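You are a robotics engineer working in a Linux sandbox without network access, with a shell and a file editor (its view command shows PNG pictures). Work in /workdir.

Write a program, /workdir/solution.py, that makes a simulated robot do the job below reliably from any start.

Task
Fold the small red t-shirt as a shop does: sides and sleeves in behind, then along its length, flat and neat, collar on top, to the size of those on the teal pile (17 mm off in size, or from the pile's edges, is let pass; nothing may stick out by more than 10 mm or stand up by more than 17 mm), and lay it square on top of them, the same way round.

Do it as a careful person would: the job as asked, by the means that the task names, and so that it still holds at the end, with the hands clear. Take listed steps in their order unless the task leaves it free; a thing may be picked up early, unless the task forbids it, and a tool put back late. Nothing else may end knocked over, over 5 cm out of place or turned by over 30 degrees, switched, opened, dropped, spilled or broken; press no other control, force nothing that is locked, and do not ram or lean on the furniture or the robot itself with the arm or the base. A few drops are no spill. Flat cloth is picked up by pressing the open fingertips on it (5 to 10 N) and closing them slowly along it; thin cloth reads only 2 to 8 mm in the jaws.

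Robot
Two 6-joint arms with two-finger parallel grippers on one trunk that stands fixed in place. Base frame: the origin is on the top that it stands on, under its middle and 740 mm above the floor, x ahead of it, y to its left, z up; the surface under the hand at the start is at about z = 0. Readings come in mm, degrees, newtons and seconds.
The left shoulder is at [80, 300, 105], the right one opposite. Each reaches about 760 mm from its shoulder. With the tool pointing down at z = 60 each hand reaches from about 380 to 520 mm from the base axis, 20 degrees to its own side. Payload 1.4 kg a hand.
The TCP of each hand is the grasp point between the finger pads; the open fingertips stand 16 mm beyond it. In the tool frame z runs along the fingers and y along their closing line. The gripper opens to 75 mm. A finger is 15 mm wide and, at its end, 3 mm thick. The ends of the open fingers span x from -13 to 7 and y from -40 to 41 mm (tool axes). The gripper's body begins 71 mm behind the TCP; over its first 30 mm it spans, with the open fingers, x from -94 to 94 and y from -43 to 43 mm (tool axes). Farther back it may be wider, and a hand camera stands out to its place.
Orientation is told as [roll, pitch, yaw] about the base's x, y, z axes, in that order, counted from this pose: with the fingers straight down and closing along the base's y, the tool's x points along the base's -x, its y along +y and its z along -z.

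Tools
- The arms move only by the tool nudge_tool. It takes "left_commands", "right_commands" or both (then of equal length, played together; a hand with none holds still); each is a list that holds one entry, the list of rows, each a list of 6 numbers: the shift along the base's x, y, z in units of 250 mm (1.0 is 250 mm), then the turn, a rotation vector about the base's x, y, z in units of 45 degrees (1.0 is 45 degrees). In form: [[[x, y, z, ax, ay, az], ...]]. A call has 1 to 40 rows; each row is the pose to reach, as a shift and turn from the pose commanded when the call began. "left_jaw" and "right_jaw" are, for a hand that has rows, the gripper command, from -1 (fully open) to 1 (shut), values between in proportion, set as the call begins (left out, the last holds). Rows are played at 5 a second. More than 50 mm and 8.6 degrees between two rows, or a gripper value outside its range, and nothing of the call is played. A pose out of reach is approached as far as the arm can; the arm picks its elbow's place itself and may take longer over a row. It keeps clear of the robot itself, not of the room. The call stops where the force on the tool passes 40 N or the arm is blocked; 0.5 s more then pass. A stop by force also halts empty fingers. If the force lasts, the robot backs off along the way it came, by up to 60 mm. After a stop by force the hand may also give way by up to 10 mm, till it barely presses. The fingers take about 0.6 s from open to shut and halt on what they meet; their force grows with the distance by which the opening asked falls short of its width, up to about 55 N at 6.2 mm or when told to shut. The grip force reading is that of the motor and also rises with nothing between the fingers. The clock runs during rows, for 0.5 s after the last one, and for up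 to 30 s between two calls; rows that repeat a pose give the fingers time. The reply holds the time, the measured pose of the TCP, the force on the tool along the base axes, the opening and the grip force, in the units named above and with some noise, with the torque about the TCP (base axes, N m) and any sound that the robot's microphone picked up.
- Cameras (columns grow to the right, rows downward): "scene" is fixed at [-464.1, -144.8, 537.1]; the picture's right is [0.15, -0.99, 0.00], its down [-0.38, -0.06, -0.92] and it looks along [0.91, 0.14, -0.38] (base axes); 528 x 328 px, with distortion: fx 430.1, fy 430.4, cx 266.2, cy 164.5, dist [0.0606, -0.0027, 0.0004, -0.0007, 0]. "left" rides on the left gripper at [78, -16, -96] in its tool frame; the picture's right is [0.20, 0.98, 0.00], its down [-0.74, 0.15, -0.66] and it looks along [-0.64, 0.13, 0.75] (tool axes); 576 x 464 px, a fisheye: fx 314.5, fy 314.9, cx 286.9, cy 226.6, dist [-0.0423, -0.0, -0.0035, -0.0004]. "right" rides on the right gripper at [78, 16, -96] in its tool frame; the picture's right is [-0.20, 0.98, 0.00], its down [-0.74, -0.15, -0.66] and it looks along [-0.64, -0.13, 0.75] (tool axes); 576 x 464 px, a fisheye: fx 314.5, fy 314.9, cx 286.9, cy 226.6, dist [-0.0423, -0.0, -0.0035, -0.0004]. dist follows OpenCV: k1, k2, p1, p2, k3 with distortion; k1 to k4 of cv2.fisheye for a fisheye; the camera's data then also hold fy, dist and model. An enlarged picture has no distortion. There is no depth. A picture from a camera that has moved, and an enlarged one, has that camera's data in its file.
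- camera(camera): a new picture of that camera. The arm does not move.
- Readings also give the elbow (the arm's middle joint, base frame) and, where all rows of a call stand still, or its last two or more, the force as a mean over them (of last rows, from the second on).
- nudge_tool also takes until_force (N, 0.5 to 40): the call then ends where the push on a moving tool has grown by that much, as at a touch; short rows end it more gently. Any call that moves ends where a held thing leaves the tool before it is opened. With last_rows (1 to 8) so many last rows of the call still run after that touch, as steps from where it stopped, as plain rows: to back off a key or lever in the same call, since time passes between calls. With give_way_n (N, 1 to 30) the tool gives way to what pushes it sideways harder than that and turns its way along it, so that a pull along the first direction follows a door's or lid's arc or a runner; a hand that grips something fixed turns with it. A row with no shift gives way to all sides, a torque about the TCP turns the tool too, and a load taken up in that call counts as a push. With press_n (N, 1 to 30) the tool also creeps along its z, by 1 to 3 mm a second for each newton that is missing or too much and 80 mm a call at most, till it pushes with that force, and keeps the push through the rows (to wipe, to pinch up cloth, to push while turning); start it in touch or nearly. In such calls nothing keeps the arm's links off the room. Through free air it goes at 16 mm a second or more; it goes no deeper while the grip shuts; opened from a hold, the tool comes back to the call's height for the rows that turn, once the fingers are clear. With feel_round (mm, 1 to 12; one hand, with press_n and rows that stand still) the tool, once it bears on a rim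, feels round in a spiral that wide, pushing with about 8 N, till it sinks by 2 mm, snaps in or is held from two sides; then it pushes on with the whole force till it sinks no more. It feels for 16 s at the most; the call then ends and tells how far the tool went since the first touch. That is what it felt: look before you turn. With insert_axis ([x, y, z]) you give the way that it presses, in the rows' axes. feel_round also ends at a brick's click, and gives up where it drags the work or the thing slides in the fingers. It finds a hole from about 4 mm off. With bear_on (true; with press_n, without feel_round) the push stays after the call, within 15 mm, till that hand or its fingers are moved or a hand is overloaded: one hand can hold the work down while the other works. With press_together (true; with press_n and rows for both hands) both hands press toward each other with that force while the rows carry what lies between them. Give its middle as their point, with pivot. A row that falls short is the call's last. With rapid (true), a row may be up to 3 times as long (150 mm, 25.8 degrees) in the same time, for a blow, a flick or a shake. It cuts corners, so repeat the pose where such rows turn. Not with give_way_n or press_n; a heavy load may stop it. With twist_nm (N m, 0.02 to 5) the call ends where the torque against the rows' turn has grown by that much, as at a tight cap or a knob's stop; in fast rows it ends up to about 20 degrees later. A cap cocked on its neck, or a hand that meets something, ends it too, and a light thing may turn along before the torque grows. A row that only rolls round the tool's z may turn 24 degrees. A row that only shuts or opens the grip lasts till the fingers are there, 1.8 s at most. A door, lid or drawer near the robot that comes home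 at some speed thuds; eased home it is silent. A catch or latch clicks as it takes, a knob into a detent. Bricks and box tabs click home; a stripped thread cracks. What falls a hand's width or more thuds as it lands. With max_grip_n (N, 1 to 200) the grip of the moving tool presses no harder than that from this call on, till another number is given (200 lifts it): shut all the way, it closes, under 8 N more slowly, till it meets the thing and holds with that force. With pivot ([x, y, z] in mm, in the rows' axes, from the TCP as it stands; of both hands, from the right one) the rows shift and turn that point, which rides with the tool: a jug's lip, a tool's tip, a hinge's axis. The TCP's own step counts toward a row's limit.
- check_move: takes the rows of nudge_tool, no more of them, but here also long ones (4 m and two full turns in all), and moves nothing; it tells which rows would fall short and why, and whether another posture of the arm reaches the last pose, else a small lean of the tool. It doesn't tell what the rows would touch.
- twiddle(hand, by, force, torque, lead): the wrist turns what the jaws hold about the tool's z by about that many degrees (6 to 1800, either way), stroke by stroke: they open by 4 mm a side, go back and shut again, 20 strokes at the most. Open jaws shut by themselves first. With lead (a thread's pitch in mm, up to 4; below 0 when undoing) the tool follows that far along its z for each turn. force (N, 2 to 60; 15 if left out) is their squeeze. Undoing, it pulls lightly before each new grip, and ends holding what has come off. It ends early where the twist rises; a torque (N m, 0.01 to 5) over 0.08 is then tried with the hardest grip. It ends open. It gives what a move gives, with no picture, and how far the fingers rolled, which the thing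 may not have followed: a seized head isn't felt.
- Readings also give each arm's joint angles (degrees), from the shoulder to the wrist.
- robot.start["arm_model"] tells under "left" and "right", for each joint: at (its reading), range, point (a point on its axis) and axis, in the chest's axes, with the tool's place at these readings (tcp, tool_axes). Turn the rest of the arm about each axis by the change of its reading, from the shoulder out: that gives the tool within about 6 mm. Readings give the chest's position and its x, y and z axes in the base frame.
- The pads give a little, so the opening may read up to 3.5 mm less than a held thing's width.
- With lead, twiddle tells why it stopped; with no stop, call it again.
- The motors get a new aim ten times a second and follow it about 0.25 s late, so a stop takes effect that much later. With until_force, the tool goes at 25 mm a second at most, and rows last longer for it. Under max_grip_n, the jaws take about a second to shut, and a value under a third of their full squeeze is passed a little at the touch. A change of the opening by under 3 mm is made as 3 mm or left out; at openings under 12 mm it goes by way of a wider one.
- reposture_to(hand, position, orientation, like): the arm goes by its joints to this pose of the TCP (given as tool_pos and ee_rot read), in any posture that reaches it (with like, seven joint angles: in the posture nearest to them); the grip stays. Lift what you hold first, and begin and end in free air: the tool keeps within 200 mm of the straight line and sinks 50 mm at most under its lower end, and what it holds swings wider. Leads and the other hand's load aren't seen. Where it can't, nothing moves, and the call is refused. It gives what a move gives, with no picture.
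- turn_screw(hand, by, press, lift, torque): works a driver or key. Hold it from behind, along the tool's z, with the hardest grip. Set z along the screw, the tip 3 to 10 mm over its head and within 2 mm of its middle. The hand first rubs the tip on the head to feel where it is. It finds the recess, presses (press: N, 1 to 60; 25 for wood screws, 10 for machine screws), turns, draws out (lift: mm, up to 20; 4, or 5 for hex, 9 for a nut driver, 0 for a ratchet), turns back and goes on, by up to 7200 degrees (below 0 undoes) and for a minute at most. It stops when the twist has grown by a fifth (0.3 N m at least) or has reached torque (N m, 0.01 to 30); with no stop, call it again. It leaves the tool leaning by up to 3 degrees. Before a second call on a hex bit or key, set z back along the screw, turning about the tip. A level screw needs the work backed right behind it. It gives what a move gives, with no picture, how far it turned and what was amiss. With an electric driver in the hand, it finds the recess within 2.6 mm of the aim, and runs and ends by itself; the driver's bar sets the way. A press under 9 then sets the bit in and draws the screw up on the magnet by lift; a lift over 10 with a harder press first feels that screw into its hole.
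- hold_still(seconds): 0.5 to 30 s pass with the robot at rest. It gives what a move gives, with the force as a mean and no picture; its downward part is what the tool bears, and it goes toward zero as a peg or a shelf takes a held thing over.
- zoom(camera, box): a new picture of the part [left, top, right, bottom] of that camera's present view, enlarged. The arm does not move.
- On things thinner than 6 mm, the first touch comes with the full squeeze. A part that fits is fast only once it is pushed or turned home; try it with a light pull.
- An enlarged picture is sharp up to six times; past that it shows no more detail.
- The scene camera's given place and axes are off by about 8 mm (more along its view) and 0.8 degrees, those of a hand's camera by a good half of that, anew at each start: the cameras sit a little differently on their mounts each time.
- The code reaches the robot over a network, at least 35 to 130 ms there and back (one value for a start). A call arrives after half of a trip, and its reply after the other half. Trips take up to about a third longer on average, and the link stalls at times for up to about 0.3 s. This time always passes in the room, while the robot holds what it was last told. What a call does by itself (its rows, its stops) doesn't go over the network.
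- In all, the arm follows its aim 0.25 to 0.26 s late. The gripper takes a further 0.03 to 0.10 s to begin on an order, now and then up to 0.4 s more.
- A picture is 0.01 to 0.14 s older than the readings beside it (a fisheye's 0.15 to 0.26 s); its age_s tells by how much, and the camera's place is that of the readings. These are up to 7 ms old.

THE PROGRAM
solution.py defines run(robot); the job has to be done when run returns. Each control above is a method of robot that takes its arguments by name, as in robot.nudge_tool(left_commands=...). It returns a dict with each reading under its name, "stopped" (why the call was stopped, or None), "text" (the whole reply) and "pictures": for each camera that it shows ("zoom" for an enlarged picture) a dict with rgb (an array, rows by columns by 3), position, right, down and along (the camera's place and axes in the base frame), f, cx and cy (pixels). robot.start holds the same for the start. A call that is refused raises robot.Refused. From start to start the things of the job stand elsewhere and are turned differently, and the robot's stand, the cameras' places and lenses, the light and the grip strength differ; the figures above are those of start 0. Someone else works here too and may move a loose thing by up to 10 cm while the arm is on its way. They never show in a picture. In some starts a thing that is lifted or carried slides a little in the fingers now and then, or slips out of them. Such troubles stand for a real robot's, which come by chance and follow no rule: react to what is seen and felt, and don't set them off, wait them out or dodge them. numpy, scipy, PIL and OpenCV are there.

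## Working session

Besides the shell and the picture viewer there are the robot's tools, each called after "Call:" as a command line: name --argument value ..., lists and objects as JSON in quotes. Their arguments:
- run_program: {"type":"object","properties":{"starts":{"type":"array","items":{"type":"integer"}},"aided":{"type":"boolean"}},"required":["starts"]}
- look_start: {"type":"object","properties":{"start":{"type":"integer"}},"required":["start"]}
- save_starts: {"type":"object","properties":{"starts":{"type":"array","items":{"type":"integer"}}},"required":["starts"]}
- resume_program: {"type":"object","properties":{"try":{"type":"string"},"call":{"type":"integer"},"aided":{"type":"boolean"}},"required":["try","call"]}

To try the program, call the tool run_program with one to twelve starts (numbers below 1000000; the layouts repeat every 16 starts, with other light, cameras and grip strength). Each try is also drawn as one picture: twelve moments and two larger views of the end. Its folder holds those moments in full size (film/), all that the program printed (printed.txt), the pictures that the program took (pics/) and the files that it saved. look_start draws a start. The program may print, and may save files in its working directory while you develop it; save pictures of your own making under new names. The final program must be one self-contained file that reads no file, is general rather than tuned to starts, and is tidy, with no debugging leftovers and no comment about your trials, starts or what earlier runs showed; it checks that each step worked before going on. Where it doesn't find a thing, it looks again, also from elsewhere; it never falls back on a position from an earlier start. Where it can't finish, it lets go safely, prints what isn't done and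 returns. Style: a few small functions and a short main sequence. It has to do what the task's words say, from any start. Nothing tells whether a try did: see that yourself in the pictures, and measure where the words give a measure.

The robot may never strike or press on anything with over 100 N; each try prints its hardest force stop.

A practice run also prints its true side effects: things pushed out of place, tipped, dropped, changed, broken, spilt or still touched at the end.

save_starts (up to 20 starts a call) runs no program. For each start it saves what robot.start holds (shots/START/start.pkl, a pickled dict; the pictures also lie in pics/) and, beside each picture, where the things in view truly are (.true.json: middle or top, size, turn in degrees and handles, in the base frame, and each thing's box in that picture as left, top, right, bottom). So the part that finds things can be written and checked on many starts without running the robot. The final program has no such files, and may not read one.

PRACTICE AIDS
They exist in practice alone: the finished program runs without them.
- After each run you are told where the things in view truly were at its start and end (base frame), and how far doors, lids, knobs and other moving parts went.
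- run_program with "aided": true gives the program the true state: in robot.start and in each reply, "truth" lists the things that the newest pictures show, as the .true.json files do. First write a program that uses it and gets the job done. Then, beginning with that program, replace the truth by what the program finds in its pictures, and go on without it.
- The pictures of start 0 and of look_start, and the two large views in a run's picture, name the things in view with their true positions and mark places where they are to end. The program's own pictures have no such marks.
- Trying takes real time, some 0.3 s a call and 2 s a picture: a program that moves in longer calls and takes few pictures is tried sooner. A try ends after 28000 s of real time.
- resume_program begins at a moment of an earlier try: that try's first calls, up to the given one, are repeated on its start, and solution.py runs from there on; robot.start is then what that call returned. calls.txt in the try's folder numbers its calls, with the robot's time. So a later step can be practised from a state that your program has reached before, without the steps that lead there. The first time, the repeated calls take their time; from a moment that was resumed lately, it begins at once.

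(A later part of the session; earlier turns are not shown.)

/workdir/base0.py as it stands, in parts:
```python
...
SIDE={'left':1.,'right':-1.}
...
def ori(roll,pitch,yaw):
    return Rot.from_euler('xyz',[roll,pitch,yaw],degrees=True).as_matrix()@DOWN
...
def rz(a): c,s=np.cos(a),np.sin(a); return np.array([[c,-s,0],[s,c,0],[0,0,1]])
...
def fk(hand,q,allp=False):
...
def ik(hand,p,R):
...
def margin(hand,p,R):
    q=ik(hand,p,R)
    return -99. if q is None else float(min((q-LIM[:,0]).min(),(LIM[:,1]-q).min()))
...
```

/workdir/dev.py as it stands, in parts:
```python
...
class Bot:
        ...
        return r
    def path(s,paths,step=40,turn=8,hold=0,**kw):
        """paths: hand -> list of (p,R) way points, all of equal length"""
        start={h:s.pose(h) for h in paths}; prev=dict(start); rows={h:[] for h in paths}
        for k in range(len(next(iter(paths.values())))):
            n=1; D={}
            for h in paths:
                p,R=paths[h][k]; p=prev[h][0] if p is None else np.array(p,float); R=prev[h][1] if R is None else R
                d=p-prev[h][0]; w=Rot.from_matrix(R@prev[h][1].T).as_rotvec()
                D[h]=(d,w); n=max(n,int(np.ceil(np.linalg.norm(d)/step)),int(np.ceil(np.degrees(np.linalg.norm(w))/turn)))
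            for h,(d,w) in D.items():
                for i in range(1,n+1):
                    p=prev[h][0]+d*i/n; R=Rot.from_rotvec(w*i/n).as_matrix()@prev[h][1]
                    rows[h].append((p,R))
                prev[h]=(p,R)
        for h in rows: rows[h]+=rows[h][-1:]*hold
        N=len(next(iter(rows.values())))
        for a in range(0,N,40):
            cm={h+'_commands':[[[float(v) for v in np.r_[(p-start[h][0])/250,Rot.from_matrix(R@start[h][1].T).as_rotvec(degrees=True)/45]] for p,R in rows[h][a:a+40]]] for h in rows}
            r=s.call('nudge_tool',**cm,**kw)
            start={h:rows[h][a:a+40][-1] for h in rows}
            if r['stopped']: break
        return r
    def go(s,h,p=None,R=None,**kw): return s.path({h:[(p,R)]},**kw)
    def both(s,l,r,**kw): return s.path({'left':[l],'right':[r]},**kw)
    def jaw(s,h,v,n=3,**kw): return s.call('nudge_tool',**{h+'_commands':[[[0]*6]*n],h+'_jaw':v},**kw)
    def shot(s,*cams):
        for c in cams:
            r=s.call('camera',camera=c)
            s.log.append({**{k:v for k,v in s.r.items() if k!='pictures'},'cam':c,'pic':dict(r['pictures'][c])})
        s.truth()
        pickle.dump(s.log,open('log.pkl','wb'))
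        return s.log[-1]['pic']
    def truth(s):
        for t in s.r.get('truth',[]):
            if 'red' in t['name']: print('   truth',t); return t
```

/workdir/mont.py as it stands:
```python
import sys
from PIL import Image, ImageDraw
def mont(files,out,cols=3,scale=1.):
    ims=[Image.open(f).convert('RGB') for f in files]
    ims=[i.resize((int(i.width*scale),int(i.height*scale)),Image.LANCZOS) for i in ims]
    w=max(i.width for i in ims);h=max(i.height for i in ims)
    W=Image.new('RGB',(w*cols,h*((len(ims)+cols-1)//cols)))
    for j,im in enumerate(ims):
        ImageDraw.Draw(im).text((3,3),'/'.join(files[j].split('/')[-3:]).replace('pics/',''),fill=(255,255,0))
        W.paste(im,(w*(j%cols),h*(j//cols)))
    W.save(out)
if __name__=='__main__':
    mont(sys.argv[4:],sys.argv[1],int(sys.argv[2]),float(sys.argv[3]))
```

Call:
run_program --starts '[11]' --aided true

```text
start 11: the program ran to its end; ended at 14 s after 14 calls; force stops 0; side effects: none; picture: runs/005_start11/film.png
truly, at the start (base frame, mm): small red t-shirt middle [389.0, -114.0, 43.0], its own corners (two of the hem, then the upper outer ends) [[421.0, -99.0, 8.0], [383.0, -144.0, 7.0], [365.0, -206.0, 7.0], [379.0, -49.0, 7.0]], the middle of its top edge [368.0, -140.0, 59.0], 16% lying open; shallow washing basket middle [387.0, -124.0, 28.0], turned 59.0 degrees; folded teal t-shirt middle [282.0, 559.0, 31.0], turned 96.0 degrees; folded teal t-shirt middle [280.0, 564.0, 10.0], turned 94.0 degrees
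truly, at the end (base frame, mm): small red t-shirt middle [389.0, -114.0, 43.0], its own corners (two of the hem, then the upper outer ends) [[421.0, -99.0, 8.0], [383.0, -144.0, 7.0], [365.0, -206.0, 7.0], [379.0, -49.0, 7.0]], the middle of its top edge [368.0, -140.0, 59.0], 16% lying open; folded teal t-shirt middle [282.0, 559.0, 31.0], turned 96.0 degrees; folded teal t-shirt middle [280.0, 564.0, 10.0], turned 94.0 degrees
nudge_tool t=2.2 real 1.9 stop=None | l [332.3, 420.0, 149.6] [0.2, -4.6, -59.9] F[-1.1, -0.7, -1.2] w75.0 g0.1 | r [273.2, -201.0, 191.0] [0.3, -15.0, 29.4] F[1.8, 0.3, 1.0] w75.0 g0.1
nudge_tool t=3.2 real 0.9 stop=None | r [272.6, -149.2, 160.5] [0.0, -5.3, 30.6] F[-2.3, -2.8, -2.5] w75.0 g0.0
nudge_tool t=4.5 real 1.2 stop=None | r [274.9, -148.8, 86.8] [-0.3, 0.0, 30.0] F[-0.9, 0.4, 0.6] w75.0 g0.0
nudge_tool t=6.5 real 1.5 stop=None | r [274.9, -148.8, 85.1] [-0.2, 0.2, 30.1] F[0.0, 0.7, 0.1] w0.0 g41.2
   truth {'name': 'small red t-shirt', 'centre': [389.0, -114.0, 43.0], 'corners': [[334.0, -38.0, 51.0], [344.0, -210.0, 27.0], [447.0, -196.0, 11.0], [457.0, -53.0, 26.0]], 'top_z': 129.0, 'own_corners': [[421.0, -99.0, 8.0], [383.0, -144.0, 7.0], [365.0, -206.0, 7.0], [379.0, -49.0, 7.0]], 'lies_open': 0.16, 'neck': [368.0, -140.0, 59.0]}
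nudge_tool t=10.3 real 3.5 stop=None | r [348.8, -52.2, 495.1] [13.4, -89.2, 26.5] F[-1.0, -1.5, -4.3] w0.0 g41.6
   truth {'name': 'small red t-shirt', 'centre': [389.0, -114.0, 43.0], 'corners': [[334.0, -38.0, 51.0], [344.0, -210.0, 27.0], [447.0, -196.0, 11.0], [457.0, -53.0, 26.0]], 'top_z': 129.0, 'own_corners': [[421.0, -99.0, 8.0], [383.0, -144.0, 7.0], [365.0, -206.0, 7.0], [379.0, -49.0, 7.0]], 'lies_open': 0.16, 'neck': [368.0, -140.0, 59.0]}
nudge_tool t=12.5 real 2.0 stop=None | r [334.4, 151.2, 505.5] [174.9, -88.8, -120.1] F[-2.3, -3.0, -4.0] w0.0 g41.5
nudge_tool t=13.4 real 1.3 stop=None | l [328.1, 439.4, 174.2] [0.4, -14.4, -59.9] F[-1.4, -1.5, -2.2] w75.0 g0.0
   truth {'name': 'small red t-shirt', 'centre': [389.0, -114.0, 43.0], 'corners': [[334.0, -38.0, 51.0], [344.0, -210.0, 27.0], [447.0, -196.0, 11.0], [457.0, -53.0, 26.0]], 'top_z': 129.0, 'own_corners': [[421.0, -99.0, 8.0], [383.0, -144.0, 7.0], [365.0, -206.0, 7.0], [379.0, -49.0, 7.0]], 'lies_open': 0.16, 'neck': [368.0, -140.0, 59.0]}
```

```bash
cd /workdir && python3 - <<'EOF'
s=open('dev.py').read()
s=s.replace("def path(s,paths,step=40,turn=8,hold=0,**kw):","def path(s,paths,step=40,turn=8,hold=0,joint=False,**kw):")
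s=s.replace("""            for h,(d,w) in D.items():
""","""            if joint:
                Q={h:(ik(h,*prev[h]),ik(h,prev[h][0]+d,Rot.from_rotvec(w).as_matrix()@prev[h][1])) for h,(d,w) in D.items()}
                while True:
                    seg={h:[fk(h,a+(c-a)*i/n) for i in range(n+1)] for h,(a,c) in Q.items()}
                    if all(np.linalg.norm(u[0]-v[0])<=step+.5 and np.degrees(Rot.from_matrix(u[1]@v[1].T).magnitude())<=turn+.1 for g in seg.values() for u,v in zip(g,g[1:])): break
                    n+=1
                for h in seg: rows[h]+=seg[h][1:]; prev[h]=seg[h][-1]
                continue
            for h,(d,w) in D.items():
""")
s=s.replace("        for h in rows: rows[h]+=","        for h in rows:\n            m=min(margin(h,*x) for x in rows[h])\n            if m<1: print('  !! margin',h,round(m,1))\n        for h in rows: rows[h]+=")
s=s.replace("print('   truth',t)","print('   truth',{k:t[k] for k in ('centre','own_corners','neck','lies_open','top_z')})")
open('dev.py','w').write(s)
EOF
cat base0.py dev.py - > solution.py <<'EOF'
def run(robot):
    b=Bot(robot)
    c=np.array(b.truth()['centre']); c[0]-=20
    b.both(((330,420,150),ori(0,-5,-60)),((c[0]-10,c[1]-50,190),ori(0,-15,30)),joint=True)
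    b.go('right',(c[0],c[1],160),ori(0,-8,30))
    b.go('right',(c[0],c[1],85),ori(0,0,30),step=20)
    b.jaw('right',1,n=5)
    b.shot('right')
    b.path({'right':[((330,-140,200),ori(0,-25,30)),((340,-100,350),ori(0,-65,35)),((350,-50,500),ori(0,-90,40))]},step=30)
    b.shot('left','right','scene')
    b.go('right',(330,150,500),ori(0,-90,55),step=30)
    b.go('left',(330,500,250),ori(0,-45,-60),joint=True)
    b.shot('left','right','scene')
EOF
```

```text
(no output)
```

Call:
run_program --starts '[11]' --aided true

```text
start 11: the program ran to its end; ended at 18 s after 14 calls; force stops 0; side effects: fiesta tee is still touched; picture: runs/006_start11/film.png
truly, at the start (base frame, mm): small red t-shirt middle [389.0, -114.0, 43.0], its own corners (two of the hem, then the upper outer ends) [[421.0, -99.0, 8.0], [383.0, -144.0, 7.0], [365.0, -206.0, 7.0], [379.0, -49.0, 7.0]], the middle of its top edge [368.0, -140.0, 59.0], 16% lying open; shallow washing basket middle [387.0, -124.0, 28.0], turned 59.0 degrees; folded teal t-shirt middle [282.0, 559.0, 31.0], turned 96.0 degrees; folded teal t-shirt middle [280.0, 564.0, 10.0], turned 94.0 degrees
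truly, at the end (base frame, mm): small red t-shirt middle [360.0, 192.0, 402.0], its own corners (two of the hem, then the upper outer ends) [[352.0, 248.0, 248.0], [376.0, 203.0, 229.0], [408.0, 181.0, 368.0], [283.0, 186.0, 320.0]], the middle of its top edge [385.0, 174.0, 450.0], 13% lying open; folded teal t-shirt middle [282.0, 559.0, 31.0], turned 96.0 degrees; folded teal t-shirt middle [280.0, 564.0, 10.0], turned 94.0 degrees
   truth {'centre': [389.0, -114.0, 43.0], 'own_corners': [[421.0, -99.0, 8.0], [383.0, -144.0, 7.0], [365.0, -206.0, 7.0], [379.0, -49.0, 7.0]], 'neck': [368.0, -140.0, 59.0], 'lies_open': 0.16, 'top_z': 129.0}
nudge_tool t=2.2 real 1.9 stop=None | l [331.8, 419.8, 149.4] [0.1, -4.8, -59.8] F[5.0, 1.0, 2.4] w75.0 g0.1 | r [361.0, -165.2, 189.0] [0.1, -14.4, 29.6] F[-0.8, -0.3, -1.6] w75.0 g0.1
nudge_tool t=3.2 real 1.1 stop=None | r [368.7, -112.1, 161.5] [0.0, -9.1, 30.2] F[-3.6, -3.5, -2.9] w75.0 g0.1
nudge_tool t=4.5 real 4.8 stop=None | r [367.8, -113.2, 88.5] [0.0, 0.0, 30.3] F[-0.3, -1.0, 0.7] w75.0 g0.0
nudge_tool t=10.9 real 59.7 stop=None | r [367.6, -114.1, 85.7] [0.1, 0.5, 30.3] F[-0.2, -0.4, 0.6] w7.5 g16.6
   truth {'centre': [388.0, -114.0, 39.0], 'own_corners': [[421.0, -98.0, 8.0], [383.0, -144.0, 7.0], [364.0, -206.0, 7.0], [380.0, -49.0, 7.0]], 'neck': [357.0, -142.0, 40.0], 'lies_open': 0.17, 'top_z': 112.0}
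nudge_tool t=14.9 real 38.5 stop=None | r [348.9, -52.1, 489.2] [9.9, -88.1, 29.9] F[-0.4, -1.2, -4.1] w7.3 g15.8
   truth {'centre': [386.0, -17.0, 394.0], 'own_corners': [[398.0, 39.0, 241.0], [403.0, -12.0, 222.0], [423.0, -43.0, 359.0], [314.0, 13.0, 314.0]], 'neck': [402.0, -41.0, 441.0], 'lies_open': 0.13, 'top_z': 515.0}
nudge_tool t=17.0 real 15.2 stop=None | r [334.2, 149.7, 510.4] [-179.7, -88.2, -125.7] F[-0.3, -1.6, -2.3] w7.3 g14.7
  !! margin left -45.4
nudge_tool t=17.8 real 6.5 stop=None | l [332.3, 430.1, 164.1] [-2.2, -9.3, -60.7] F[-3.3, -2.5, -2.8] w75.0 g0.0
   truth {'centre': [360.0, 192.0, 402.0], 'own_corners': [[352.0, 249.0, 248.0], [376.0, 204.0, 229.0], [408.0, 181.0, 368.0], [283.0, 187.0, 320.0]], 'neck': [385.0, 175.0, 450.0], 'lies_open': 0.13, 'top_z': 524.0}
```

```bash
cd /workdir; ls runs/006*/pics/*.png; python3 mont.py v/a.png 3 1 $(ls runs/006*/pics/*.png | tail -6)
```

```text
runs/006_start11/pics/000_left.png
runs/006_start11/pics/000_right.png
runs/006_start11/pics/000_scene.png
runs/006_start11/pics/006_right.png
runs/006_start11/pics/008_left.png
runs/006_start11/pics/009_right.png
runs/006_start11/pics/010_scene.png
runs/006_start11/pics/013_left.png
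runs/006_start11/pics/014_right.png
runs/006_start11/pics/015_scene.png
```

View /workdir/v/a.png

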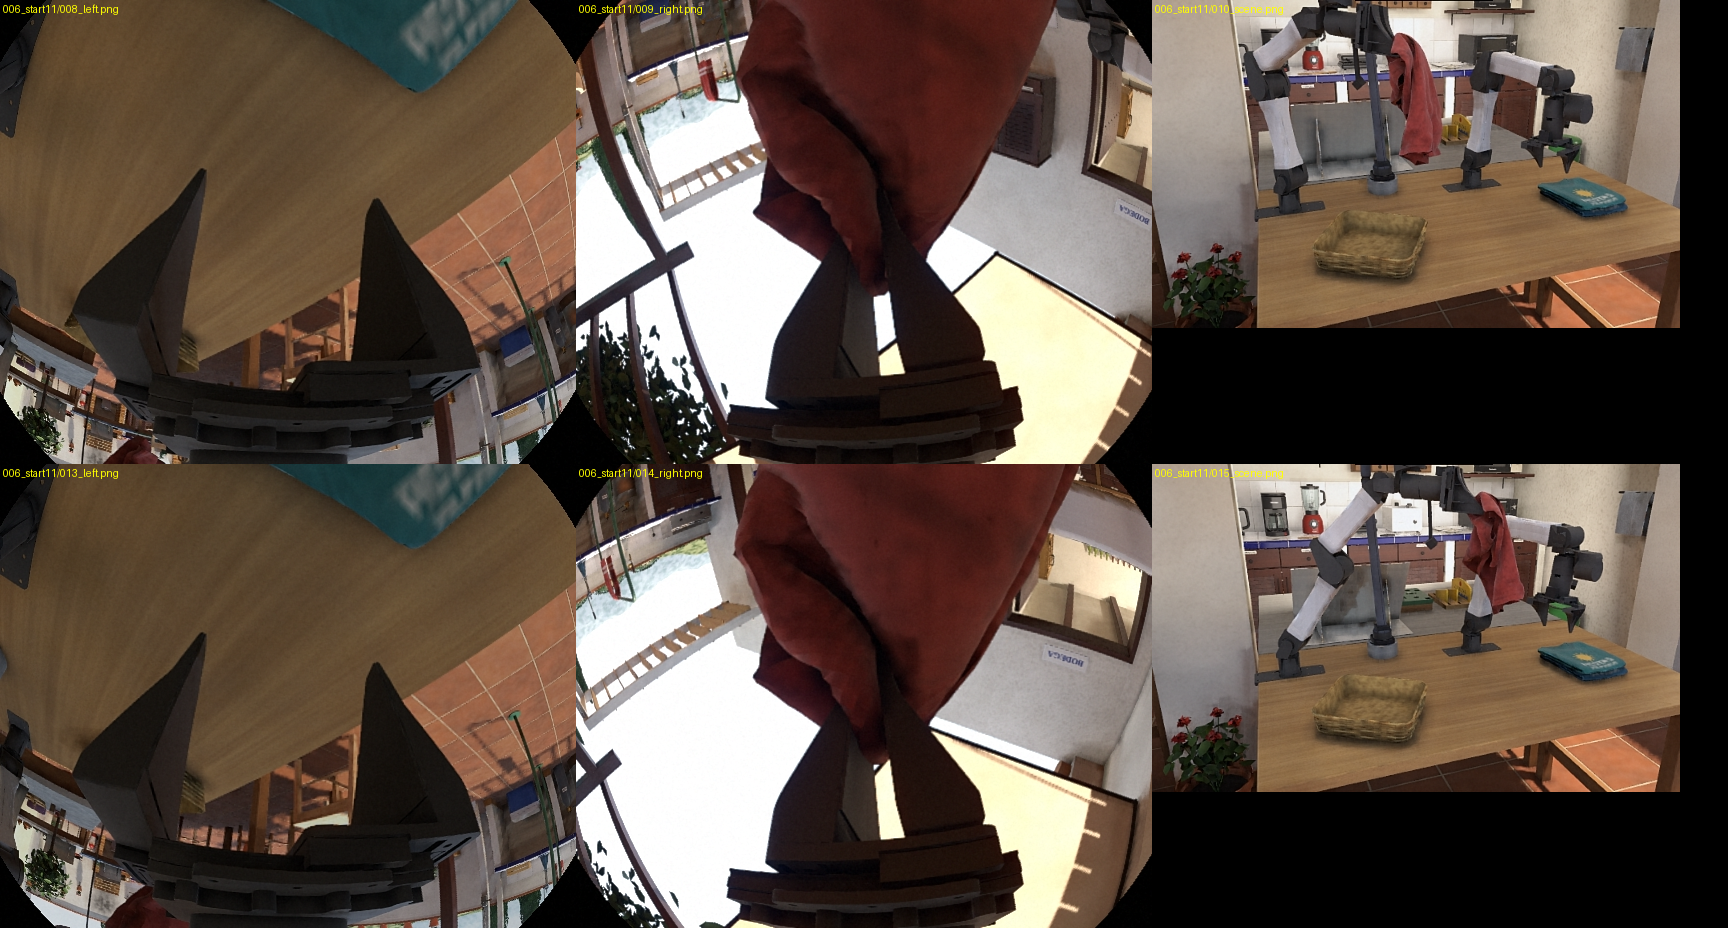

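```bash
cd /workdir; which gcc cc g++ clang tcc rustc go; python3 -m pip list 2>/dev/null | head -40; cat > vis.py <<'EOF'
import numpy as np, cv2, json, pickle
from PIL import Image
def loadpic(png):
    p=json.load(open(png[:-4]+'.json')); p['rgb']=np.array(Image.open(png).convert('RGB')); return p
def project(pic,P,C=None,c=None):
    C=np.c_[pic['right'],pic['down'],pic['along']] if C is None else C
    c=np.array(pic['position']) if c is None else c
    X=(np.asarray(P,float)-c)@C; r=np.hypot(X[...,0],X[...,1])+1e-9
    m=pic.get('model'); k=pic.get('dist')
    if m=='fisheye':
        t=np.arctan2(r,X[...,2]); t2=t*t; s=t*(1+t2*(k[0]+t2*(k[1]+t2*(k[2]+t2*k[3]))))/r; s=np.where(t<1.3,s,1e3)
    else:
        z=np.maximum(X[...,2],1e-3); s=1/z
        if m: r2=(r/z)**2; s=s*np.where(r2<1.5,1+k[0]*r2+k[1]*r2*r2,1e3)
    return np.stack([pic['cx']+pic['f']*s*X[...,0],pic['cy']+pic.get('fy',pic['f'])*s*X[...,1]],-1)
def topview(pic,z=0,x=(-50,700),y=(-550,850),res=2.,C=None,c=None):
    """rows: x from far to near; cols: y from left to right"""
    X,Y=np.meshgrid(np.arange(x[1],x[0],-res),np.arange(y[1],y[0],-res),indexing='ij')
    uv=project(pic,np.stack([X,Y,np.full_like(X,z)],-1),C,c).astype(np.float32)
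    return cv2.remap(pic['rgb'],uv[...,0],uv[...,1],cv2.INTER_LINEAR)
def grid(im,x=(-50,700),y=(-550,850),res=2.):
    im=im.copy()
    for a in range(int(np.ceil(x[0]/100))*100,x[1],100):
        r=int((x[1]-a)/res); im[r]=im[r]*.6+100; cv2.putText(im,str(a),(0,r),0,.35,(255,255,0))
    for a in range(int(np.ceil(y[0]/100))*100,y[1],100):
        r=min(int((y[1]-a)/res),im.shape[1]-1); im[:,r]=im[:,r]*.6+100; cv2.putText(im,str(a),(r,10),0,.35,(255,255,0))
    return im
def tile(ims,cols,out):
    h=max(i.shape[0] for i in ims);w=max(i.shape[1] for i in ims)
    W=np.zeros((h*((len(ims)+cols-1)//cols),w*cols,3),np.uint8)
    for j,i in enumerate(ims): W[h*(j//cols):h*(j//cols)+i.shape[0],w*(j%cols):w*(j%cols)+i.shape[1]]=i
    Image.fromarray(W).save(out)
EOF
python3 - <<'EOF'
from vis import *
import glob
fs=['000_scene','002_left','012_left','019_left','003_right','013_right']
ims=[grid(topview(loadpic(f'runs/004_start0/pics/{f}.png'))) for f in fs]
tile(ims,2,'v/a.png')
EOF
```

```text
which: no gcc in (/usr/local/sbin:/usr/local/bin:/usr/sbin:/usr/bin:/sbin:/bin)
which: no cc in (/usr/local/sbin:/usr/local/bin:/usr/sbin:/usr/bin:/sbin:/bin)
which: no g++ in (/usr/local/sbin:/usr/local/bin:/usr/sbin:/usr/bin:/sbin:/bin)
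which: no clang in (/usr/local/sbin:/usr/local/bin:/usr/sbin:/usr/bin:/sbin:/bin)
which: no tcc in (/usr/local/sbin:/usr/local/bin:/usr/sbin:/usr/bin:/sbin:/bin)
which: no rustc in (/usr/local/sbin:/usr/local/bin:/usr/sbin:/usr/bin:/sbin:/bin)
which: no go in (/usr/local/sbin:/usr/local/bin:/usr/sbin:/usr/bin:/sbin:/bin)
```

View /workdir/v/a.png

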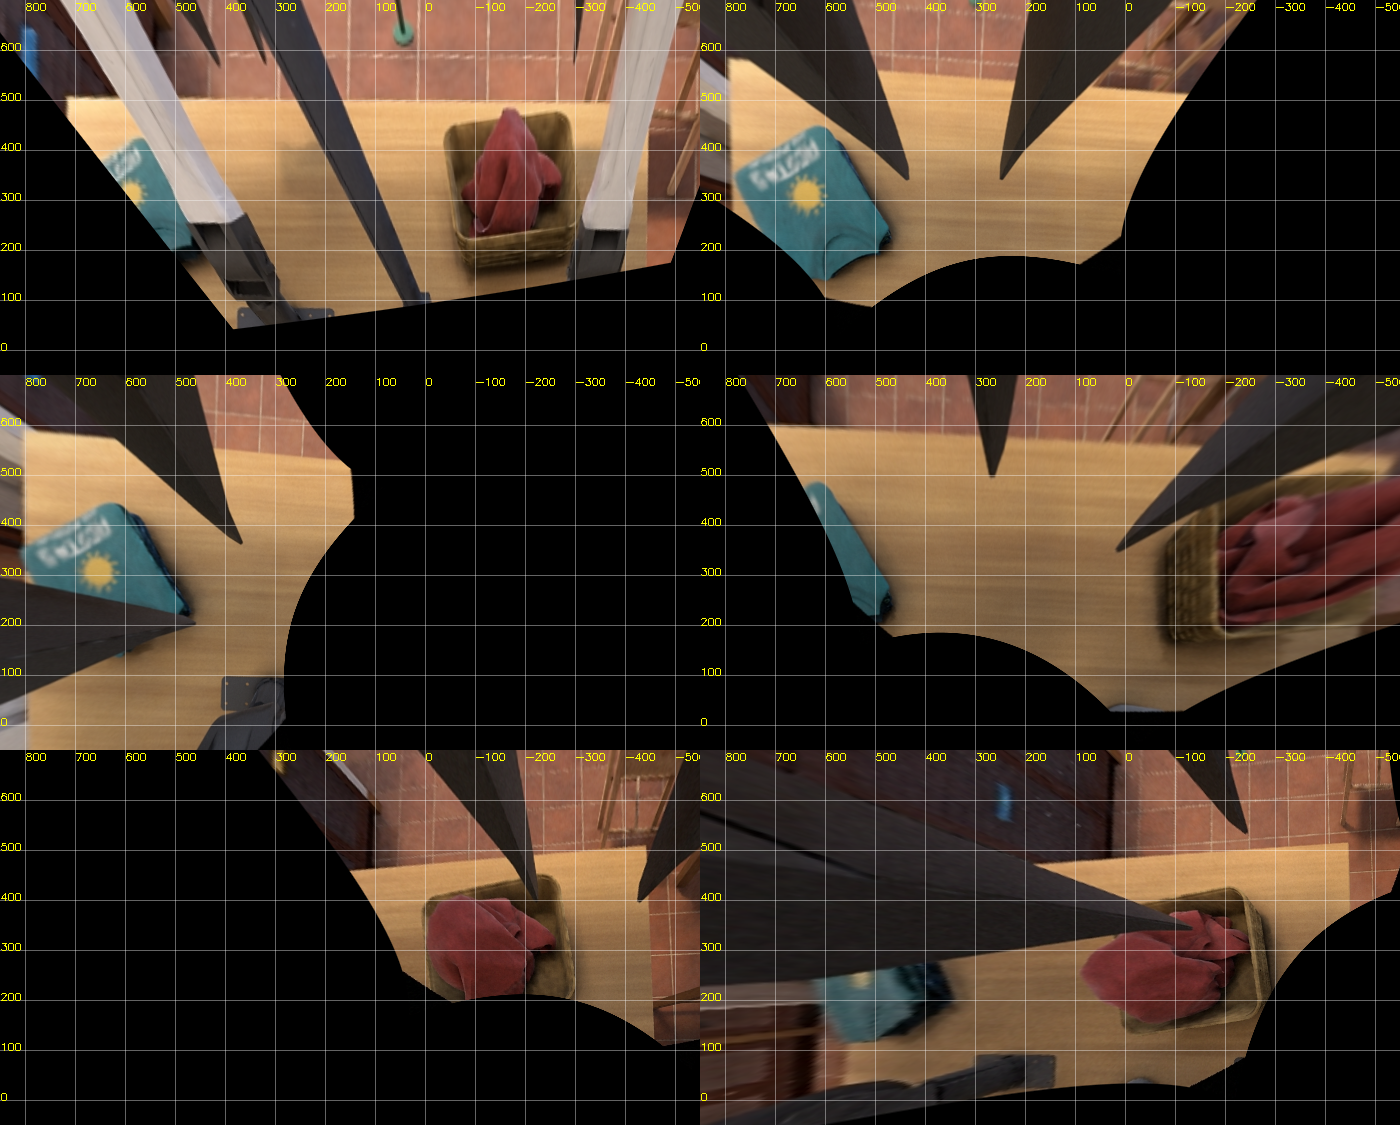

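```bash
cd /workdir; python3 - <<'EOF'
from vis import *
ims=[]
for i in range(16):
    s=pickle.load(open(f'shots/{i}/start.pkl','rb'))['pictures']
    kw=dict(x=(-100,900),y=(-700,1000),res=4.)
    a=topview(s['scene'],**kw); l=topview(s['left'],**kw); r=topview(s['right'],**kw)
    m=a.sum(2)==0; a[m]=l[m]; m=a.sum(2)==0; a[m]=r[m]
    ims.append(grid(a,**kw))
tile(ims,4,'v/a.png')
EOF
```

```text
Traceback (most recent call last):
  File "<stdin>", line 8, in <module>
  File "/workdir/vis.py", line 24, in grid
    r=int((x[1]-a)/res); im[r]=im[r]*.6+100; cv2.putText(im,str(a),(0,r),0,.35,(255,255,0))
                               ~~^^^
IndexError: index 250 is out of bounds for axis 0 with size 250
```

View /workdir/v/a.png

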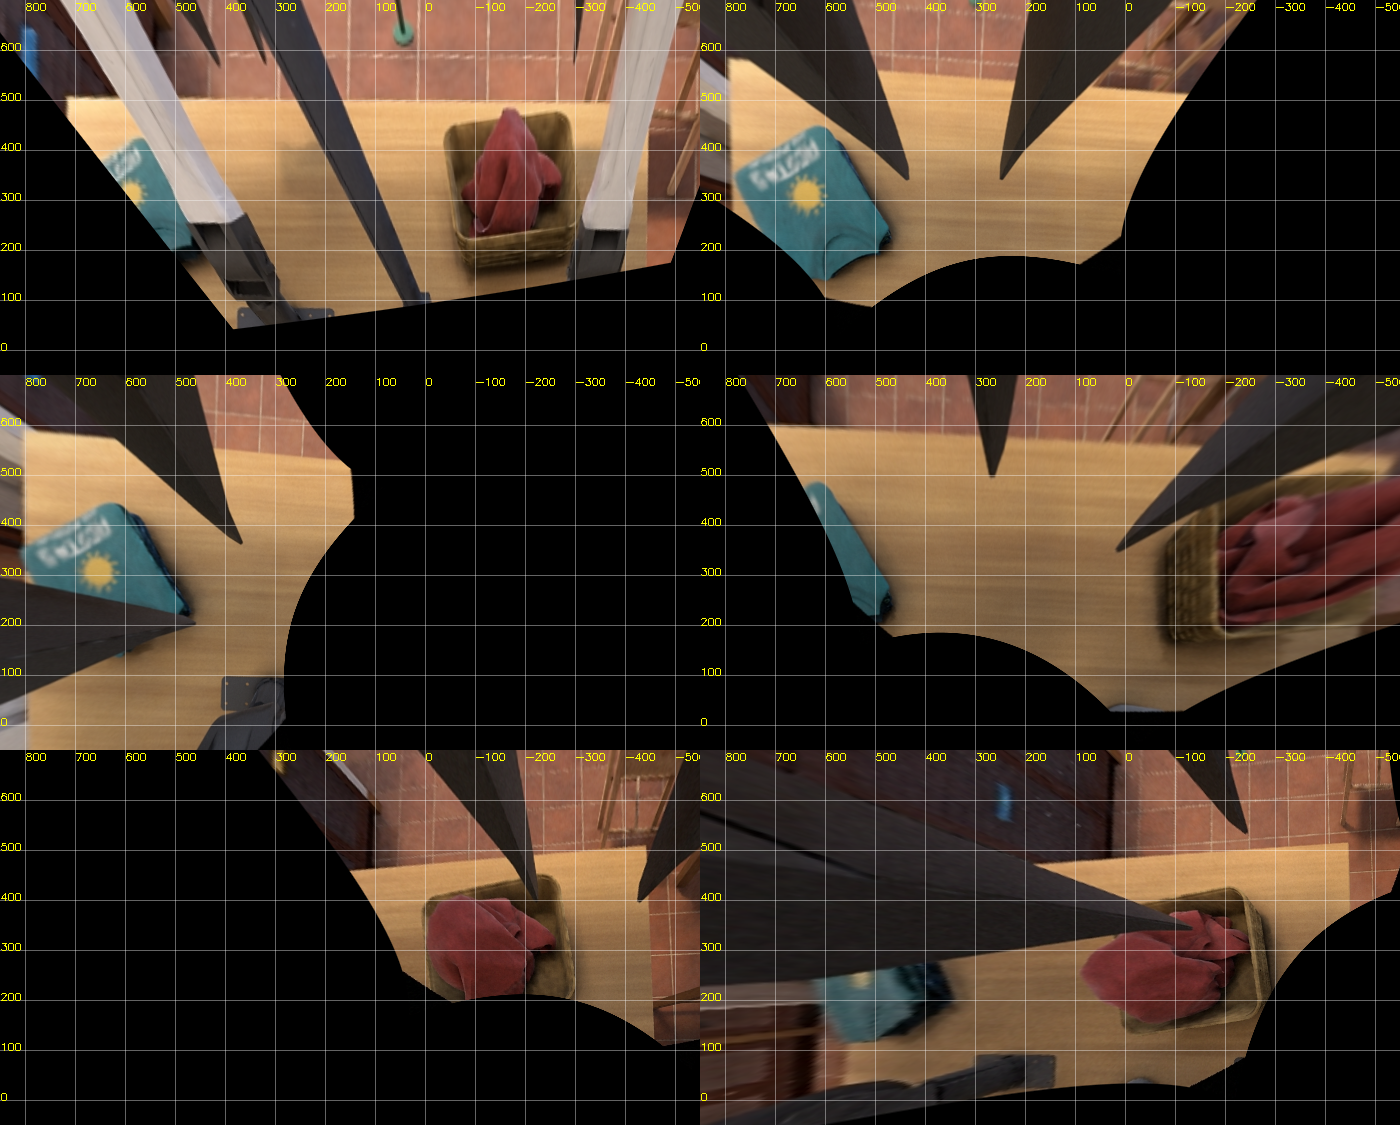

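```bash
cd /workdir; sed -i 's|r=int((x\[1\]-a)/res); im\[r\]|r=min(int((x[1]-a)/res),im.shape[0]-1); im[r]|' vis.py; python3 - <<'EOF'
from vis import *
ims=[]
for i in range(16):
    s=pickle.load(open(f'shots/{i}/start.pkl','rb'))['pictures']
    kw=dict(x=(-100,800),y=(-600,1000),res=4.)
    a=topview(s['scene'],**kw); l=topview(s['left'],**kw); r=topview(s['right'],**kw)
    m=a.sum(2)==0; a[m]=l[m]; m=a.sum(2)==0; a[m]=r[m]
    ims.append(grid(a,**kw))
tile(ims,4,'v/c.png')
EOF
```

```text
(no output)
```

View /workdir/v/c.png

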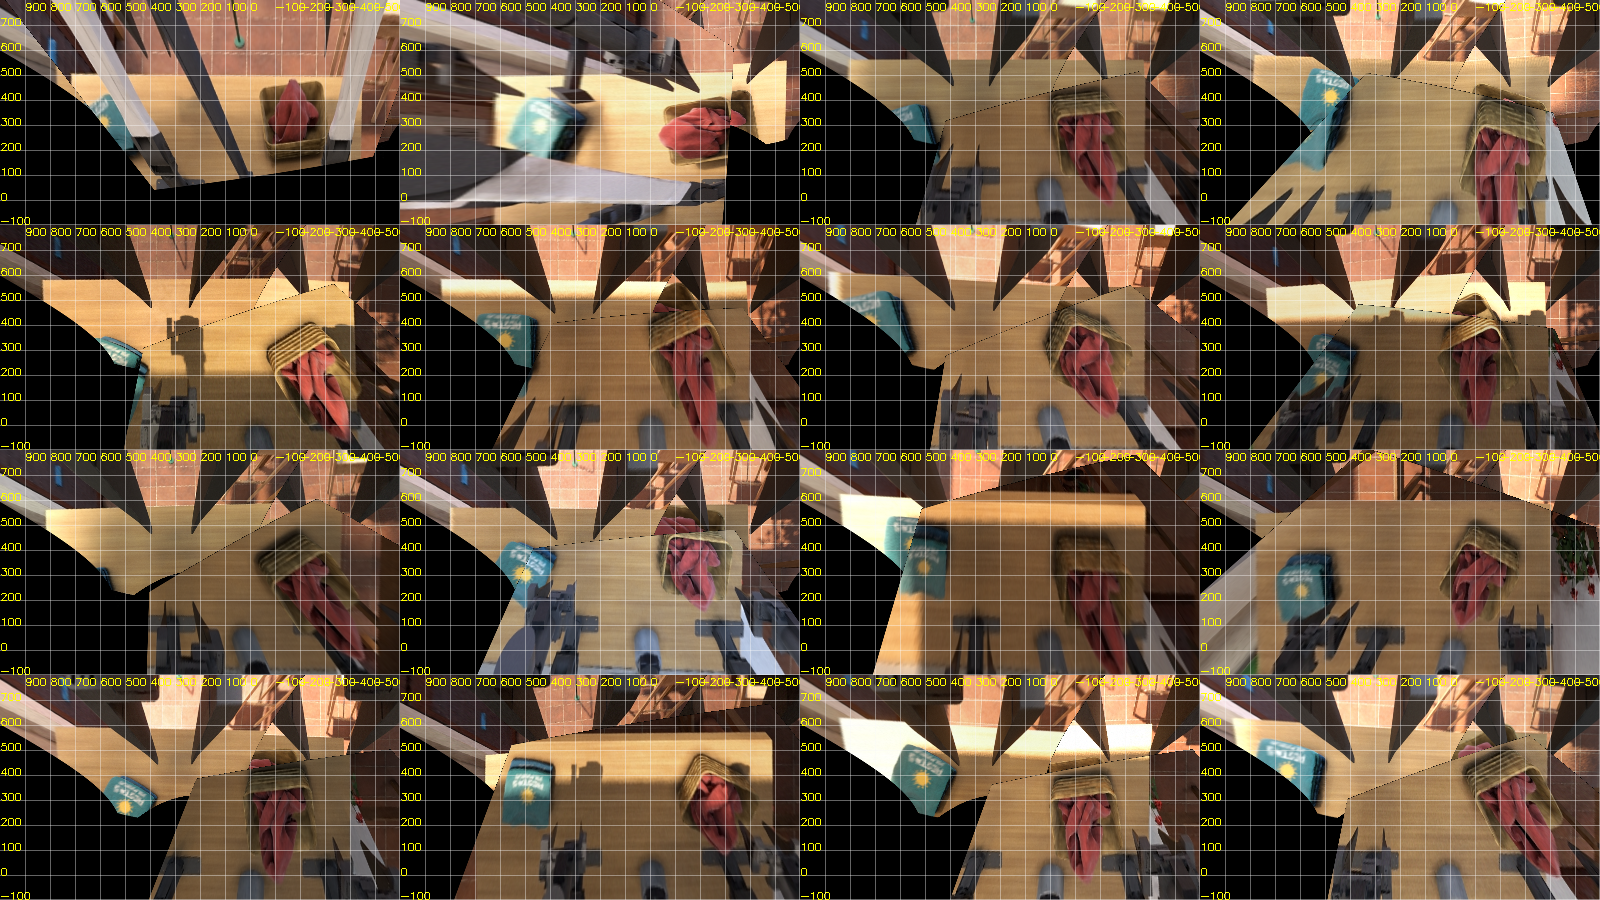

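```bash
cd /workdir && cat >> dev.py <<'EOF'
def aim(h,p,tilt,roll=0):
    """tool at p, leaning away from its own base by tilt degrees from straight down"""
    az=np.degrees(np.arctan2(p[1]-300*SIDE[h],p[0]-60))
    return np.array(p,float),ori(0,-tilt,az)@rz(np.radians(roll))
EOF
cat base0.py dev.py - > solution.py <<'EOF'
def air_grab(b,h,k):
    c=np.array(b.truth()['own_corners'][k]); p,R=aim(h,c+[0,0,22],80)
    b.go(h,p-R[:,2]*90,R,joint=True); b.shot(h)
    c=np.array(b.truth()['own_corners'][k]); p=c+[0,0,22]
    b.go(h,p+R[:,2]*8,R,step=30); b.shot(h)
    b.jaw(h,1,n=1); b.shot(h)
def run(robot):
    b=Bot(robot)
    c=np.array(b.truth()['centre']); c[0]-=20
    b.both(aim('left',(230,230,260),60),((c[0]-10,c[1]-50,190),ori(0,-15,30)),joint=True)
    b.go('right',*aim('right',(c[0],c[1],160),10))
    b.go('right',*aim('right',(c[0],c[1],85),0),step=25)
    b.jaw('right',1,n=1)
    b.path({'right':[aim('right',(330,-120,220),30),aim('right',(380,50,500),90)]},step=45,joint=True)
    b.shot('left','scene')
    t=b.truth(); k=int(np.argmin([t['own_corners'][i][2] for i in (0,1)]))
    air_grab(b,'left',k)
    b.go('left',*aim('left',(330,170,400),85),joint=True)
    b.jaw('right',-1,n=1)
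    b.both(aim('left',(380,120,580),105),aim('right',(230,-130,330),70),joint=True)
    b.shot('right','scene')
    air_grab(b,'right',1-k)
    b.both(aim('left',(380,260,480),90),aim('right',(380,-20,480),90),joint=True)
    b.shot('scene','left','right')
EOF
```

```text
(no output)
```

Call:
run_program --starts '[11,13,10]' --aided true

```text
start 11: the program crashed; ended at 24 s after 18 calls; force stops 0; side effects: fiesta tee is still touched; picture: runs/007_start11/film.png
truly, at the start (base frame, mm): small red t-shirt middle [389.0, -114.0, 43.0], its own corners (two of the hem, then the upper outer ends) [[421.0, -99.0, 8.0], [383.0, -144.0, 7.0], [365.0, -206.0, 7.0], [379.0, -49.0, 7.0]], the middle of its top edge [368.0, -140.0, 59.0], 16% lying open; shallow washing basket middle [387.0, -124.0, 28.0], turned 59.0 degrees; folded teal t-shirt middle [282.0, 559.0, 31.0], turned 96.0 degrees; folded teal t-shirt middle [280.0, 564.0, 10.0], turned 94.0 degrees
truly, at the end (base frame, mm): small red t-shirt middle [381.0, 111.0, 544.0], its own corners (two of the hem, then the upper outer ends) [[343.0, 144.0, 560.0], [346.0, 117.0, 472.0], [370.0, 130.0, 359.0], [331.0, 127.0, 617.0]], the middle of its top edge [377.0, 62.0, 433.0], 13% lying open; shallow washing basket middle [387.0, -124.0, 28.0], turned 59.0 degrees
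0.0], [425.0, 94.0, 215.0], [451.0, 70.0, 355.0], [337.0, 96.0, 309.0]], 'neck': [434.0, 59.0, 443.0], 'lies_open': 0.12, 'top_z': 514.0}
nudge_tool t=16.8 real 9.8 stop=None | l [427.7, 91.5, 230.8] [0.2, -79.6, -29.2] F[-4.1, 2.1, -1.9] w75.0 g0.0
   truth {'centre': [415.0, 80.0, 390.0], 'own_corners': [[420.0, 128.0, 229.0], [441.0, 86.0, 216.0], [453.0, 66.0, 356.0], [391.0, 59.0, 300.0]], 'neck': [436.0, 57.0, 445.0], 'lies_open': 0.12, 'top_z': 514.0}
nudge_tool t=18.6 real 22.9 stop=None | l [428.6, 88.5, 232.4] [1.2, -79.8, -30.3] F[-0.3, 0.1, 0.5] w32.7 g57.1
   truth {'centre': [414.0, 80.0, 391.0], 'own_corners': [[401.0, 111.0, 232.0], [422.0, 80.0, 217.0], [452.0, 65.0, 356.0], [403.0, 76.0, 303.0]], 'neck': [436.0, 57.0, 444.0], 'lies_open': 0.1, 'top_z': 514.0}
nudge_tool t=20.4 real 18.6 stop=None | l [332.7, 166.4, 396.9] [1.4, -84.5, -27.4] F[-0.9, -1.8, -3.7] w32.7 g56.8
nudge_tool t=21.6 real 10.5 stop=None | r [377.8, 48.7, 496.2] [-0.4, -89.7, 47.8] F[-0.1, 0.1, 0.8] w75.0 g0.0
nudge_tool t=23.7 real 15.1 stop=None | l [381.8, 121.5, 577.0] [-178.3, -75.8, 149.4] F[0.5, 1.3, -2.0] w32.7 g56.5 | r [233.7, -128.9, 333.9] [1.6, -70.8, 43.4] F[-0.1, 0.8, 2.3] w75.0 g0.0
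   truth {'centre': [381.0, 111.0, 544.0], 'own_corners': [[343.0, 144.0, 560.0], [345.0, 118.0, 472.0], [370.0, 130.0, 359.0], [331.0, 127.0, 617.0]], 'neck': [378.0, 61.0, 433.0], 'lies_open': 0.13, 'top_z': 670.0}
   truth {'centre': [381.0, 111.0, 544.0], 'own_corners': [[343.0, 144.0, 560.0], [345.0, 118.0, 472.0], [370.0, 130.0, 359.0], [331.0, 127.0, 617.0]], 'neck': [378.0, 61.0, 433.0], 'lies_open': 0.13, 'top_z': 670.0}
Traceback (most recent call last):
  File "solution.py", line 122, in run
    air_grab(b,'right',1-k)
    ~~~~~~~~^^^^^^^^^^^^^^^
  File "solution.py", line 103, in air_grab
    b.go(h,p-R[:,2]*90,R,joint=True); b.shot(h)
    ~~~~^^^^^^^^^^^^^^^^^^^^^^^^^^^^
  File "solution.py", line 84, in go
    def go(s,h,p=None,R=None,**kw): return s.path({h:[(p,R)]},**kw)
                                           ~~~~~~^^^^^^^^^^^^^^^^^^
  File "solution.py", line 63, in path
    seg={h:[fk(h,a+(c-a)*i/n) for i in range(n+1)] for h,(a,c) in Q.items()}
                    ~^~
TypeError: unsupported operand type(s) for -: 'NoneType' and 'float'

start 13: the program ran to its end; ended at 29 s after 28 calls; force stops 0; side effects: fiesta tee is still touched; picture: runs/007_start13/film.png
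truly, at the start (base frame, mm): small red t-shirt middle [347.0, -228.0, 43.0], its own corners (two of the hem, then the upper outer ends) [[378.0, -211.0, 8.0], [343.0, -259.0, 7.0], [329.0, -322.0, 7.0], [333.0, -165.0, 7.0]], the middle of its top edge [328.0, -256.0, 59.0], 17% lying open; shallow washing basket middle [346.0, -239.0, 28.0], turned 63.0 degrees; folded teal t-shirt middle [342.0, 481.0, 31.0], turned 84.0 degrees; folded teal t-shirt middle [344.0, 495.0, 10.0], turned 82.0 degrees
truly, at the end (base frame, mm): small red t-shirt middle [349.0, 64.0, 427.0], its own corners (two of the hem, then the upper outer ends) [[359.0, 177.0, 268.0], [344.0, -28.0, 228.0], [309.0, -20.0, 308.0], [317.0, 261.0, 530.0]], the middle of its top edge [329.0, 42.0, 474.0], 16% lying open
': 0.11, 'top_z': 574.0}
nudge_tool t=16.8 real 16.2 stop=None | l [332.4, 164.6, 396.9] [0.8, -84.7, -27.5] F[-0.9, -1.7, -4.0] w32.4 g51.8
nudge_tool t=18.0 real 12.1 stop=None | r [377.9, 48.4, 499.7] [11.7, -89.3, 35.8] F[0.2, -0.2, -0.9] w74.6 g0.1
nudge_tool t=20.2 real 14.6 stop=None | l [379.9, 121.9, 577.2] [-176.9, -76.1, 148.7] F[-1.0, 0.4, -5.4] w32.4 g51.8 | r [233.5, -124.7, 335.4] [-0.4, -70.9, 46.0] F[1.5, -1.0, -2.1] w74.6 g0.1
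   truth {'centre': [360.0, 109.0, 465.0], 'own_corners': [[422.0, 143.0, 385.0], [425.0, 138.0, 240.0], [334.0, 47.0, 283.0], [312.0, 173.0, 618.0]], 'neck': [370.0, 105.0, 500.0], 'lies_open': 0.12, 'top_z': 670.0}
   truth {'centre': [360.0, 109.0, 465.0], 'own_corners': [[422.0, 143.0, 385.0], [425.0, 138.0, 240.0], [334.0, 47.0, 283.0], [312.0, 173.0, 618.0]], 'neck': [370.0, 105.0, 500.0], 'lies_open': 0.12, 'top_z': 670.0}
nudge_tool t=22.6 real 11.3 stop=None | r [366.3, 67.9, 413.1] [1.9, -78.7, 47.8] F[-2.7, -3.0, -5.4] w74.6 g0.1
   truth {'centre': [361.0, 109.0, 465.0], 'own_corners': [[420.0, 145.0, 384.0], [427.0, 137.0, 240.0], [338.0, 50.0, 283.0], [312.0, 173.0, 618.0]], 'neck': [371.0, 106.0, 500.0], 'lies_open': 0.12, 'top_z': 670.0}
   truth {'centre': [361.0, 109.0, 465.0], 'own_corners': [[420.0, 145.0, 384.0], [427.0, 137.0, 240.0], [338.0, 50.0, 283.0], [312.0, 173.0, 618.0]], 'neck': [371.0, 106.0, 500.0], 'lies_open': 0.12, 'top_z': 670.0}
nudge_tool t=24.2 real 8.9 stop=None | r [426.2, 153.9, 400.0] [-1.7, -78.7, 52.3] F[4.7, 3.9, 3.8] w74.6 g0.1
   truth {'centre': [379.0, 141.0, 475.0], 'own_corners': [[422.0, 181.0, 390.0], [468.0, 155.0, 257.0], [356.0, 123.0, 288.0], [312.0, 174.0, 618.0]], 'neck': [382.0, 127.0, 514.0], 'lies_open': 0.13, 'top_z': 671.0}
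nudge_tool t=26.3 real 17.0 stop=None | r [424.3, 155.2, 414.9] [-0.8, -81.3, 51.9] F[-0.2, -0.7, 0.9] w32.2 g52.0
   truth {'centre': [379.0, 145.0, 475.0], 'own_corners': [[420.0, 184.0, 393.0], [450.0, 191.0, 260.0], [353.0, 119.0, 294.0], [312.0, 174.0, 618.0]], 'neck': [386.0, 130.0, 515.0], 'lies_open': 0.12, 'top_z': 671.0}
nudge_tool t=28.3 real 15.6 stop=None | l [382.6, 229.9, 468.9] [21.8, -87.4, -37.4] F[1.6, -11.5, 1.6] w32.2 g50.6 | r [372.0, 12.6, 456.7] [-18.4, -87.5, 66.4] F[1.9, 13.8, 5.6] w32.0 g50.8
   truth {'centre': [348.0, 63.0, 426.0], 'own_corners': [[342.0, 172.0, 268.0], [344.0, -30.0, 227.0], [308.0, -21.0, 307.0], [317.0, 261.0, 530.0]], 'neck': [329.0, 43.0, 473.0], 'lies_open': 0.15, 'top_z': 568.0}

start 10: the program crashed; ended at 25 s after 18 calls; force stops 0; side effects: fiesta tee is still touched; picture: runs/007_start10/film.png
truly, at the start (base frame, mm): small red t-shirt middle [350.0, -124.0, 43.0], its own corners (two of the hem, then the upper outer ends) [[372.0, -95.0, 8.0], [359.0, -153.0, 7.0], [373.0, -216.0, 7.0], [311.0, -72.0, 7.0]], the middle of its top edge [344.0, -156.0, 59.0], 17% lying open; shallow washing basket middle [354.0, -134.0, 28.0], turned 88.0 degrees; folded teal t-shirt middle [366.0, 503.0, 31.0], turned 85.0 degrees; folded teal t-shirt middle [368.0, 516.0, 10.0], turned 83.0 degrees
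truly, at the end (base frame, mm): small red t-shirt middle [389.0, 113.0, 472.0], its own corners (two of the hem, then the upper outer ends) [[363.0, 137.0, 554.0], [392.0, 119.0, 566.0], [393.0, 153.0, 325.0], [332.0, 145.0, 394.0]], the middle of its top edge [389.0, 41.0, 302.0], 11% lying open; shallow washing basket middle [354.0, -134.0, 28.0], turned 88.0 degrees
], [417.0, 117.0, 228.0], [484.0, 58.0, 381.0], [366.0, 83.0, 299.0]], 'neck': [427.0, 82.0, 467.0], 'lies_open': 0.11, 'top_z': 536.0}
nudge_tool t=16.7 real 8.6 stop=None | l [422.3, 116.0, 245.1] [-0.8, -79.7, -25.5] F[-0.9, 0.8, -1.9] w75.0 g0.1
   truth {'centre': [417.0, 80.0, 396.0], 'own_corners': [[416.0, 122.0, 232.0], [441.0, 118.0, 230.0], [486.0, 51.0, 384.0], [384.0, 71.0, 293.0]], 'neck': [429.0, 80.0, 468.0], 'lies_open': 0.1, 'top_z': 536.0}
nudge_tool t=19.4 real 20.9 stop=None | l [423.7, 114.7, 246.3] [-1.3, -79.7, -24.9] F[-0.8, 0.7, -1.1] w3.3 g52.3
   truth {'centre': [418.0, 82.0, 396.0], 'own_corners': [[402.0, 132.0, 235.0], [433.0, 114.0, 232.0], [485.0, 49.0, 384.0], [385.0, 84.0, 293.0]], 'neck': [430.0, 78.0, 469.0], 'lies_open': 0.1, 'top_z': 537.0}
nudge_tool t=21.1 real 13.4 stop=None | l [330.0, 167.9, 394.8] [-0.9, -84.3, -24.9] F[-1.2, -2.2, -4.2] w3.3 g52.1
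nudge_tool t=22.5 real 13.2 stop=None | r [381.1, 49.1, 499.6] [13.6, -89.5, 34.1] F[0.1, 0.5, 0.7] w75.0 g0.0
nudge_tool t=24.9 real 13.8 stop=None | l [381.0, 122.4, 578.5] [178.9, -75.5, 152.2] F[-1.1, 0.0, -4.0] w3.3 g51.9 | r [231.1, -126.0, 332.5] [0.1, -70.7, 44.9] F[0.2, 0.4, 2.5] w75.0 g0.0
   truth {'centre': [389.0, 113.0, 473.0], 'own_corners': [[363.0, 137.0, 554.0], [392.0, 119.0, 566.0], [392.0, 154.0, 326.0], [330.0, 144.0, 394.0]], 'neck': [390.0, 42.0, 302.0], 'lies_open': 0.12, 'top_z': 637.0}
   truth {'centre': [389.0, 113.0, 473.0], 'own_corners': [[363.0, 137.0, 554.0], [392.0, 119.0, 566.0], [392.0, 154.0, 326.0], [330.0, 144.0, 394.0]], 'neck': [390.0, 42.0, 302.0], 'lies_open': 0.12, 'top_z': 637.0}
Traceback (most recent call last):
  File "solution.py", line 122, in run
    air_grab(b,'right',1-k)
    ~~~~~~~~^^^^^^^^^^^^^^^
  File "solution.py", line 103, in air_grab
    b.go(h,p-R[:,2]*90,R,joint=True); b.shot(h)
    ~~~~^^^^^^^^^^^^^^^^^^^^^^^^^^^^
  File "solution.py", line 84, in go
    def go(s,h,p=None,R=None,**kw): return s.path({h:[(p,R)]},**kw)
                                           ~~~~~~^^^^^^^^^^^^^^^^^^
  File "solution.py", line 63, in path
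    seg={h:[fk(h,a+(c-a)*i/n) for i in range(n+1)] for h,(a,c) in Q.items()}
                    ~^~
TypeError: unsupported operand type(s) for -: 'NoneType' and 'float'
```

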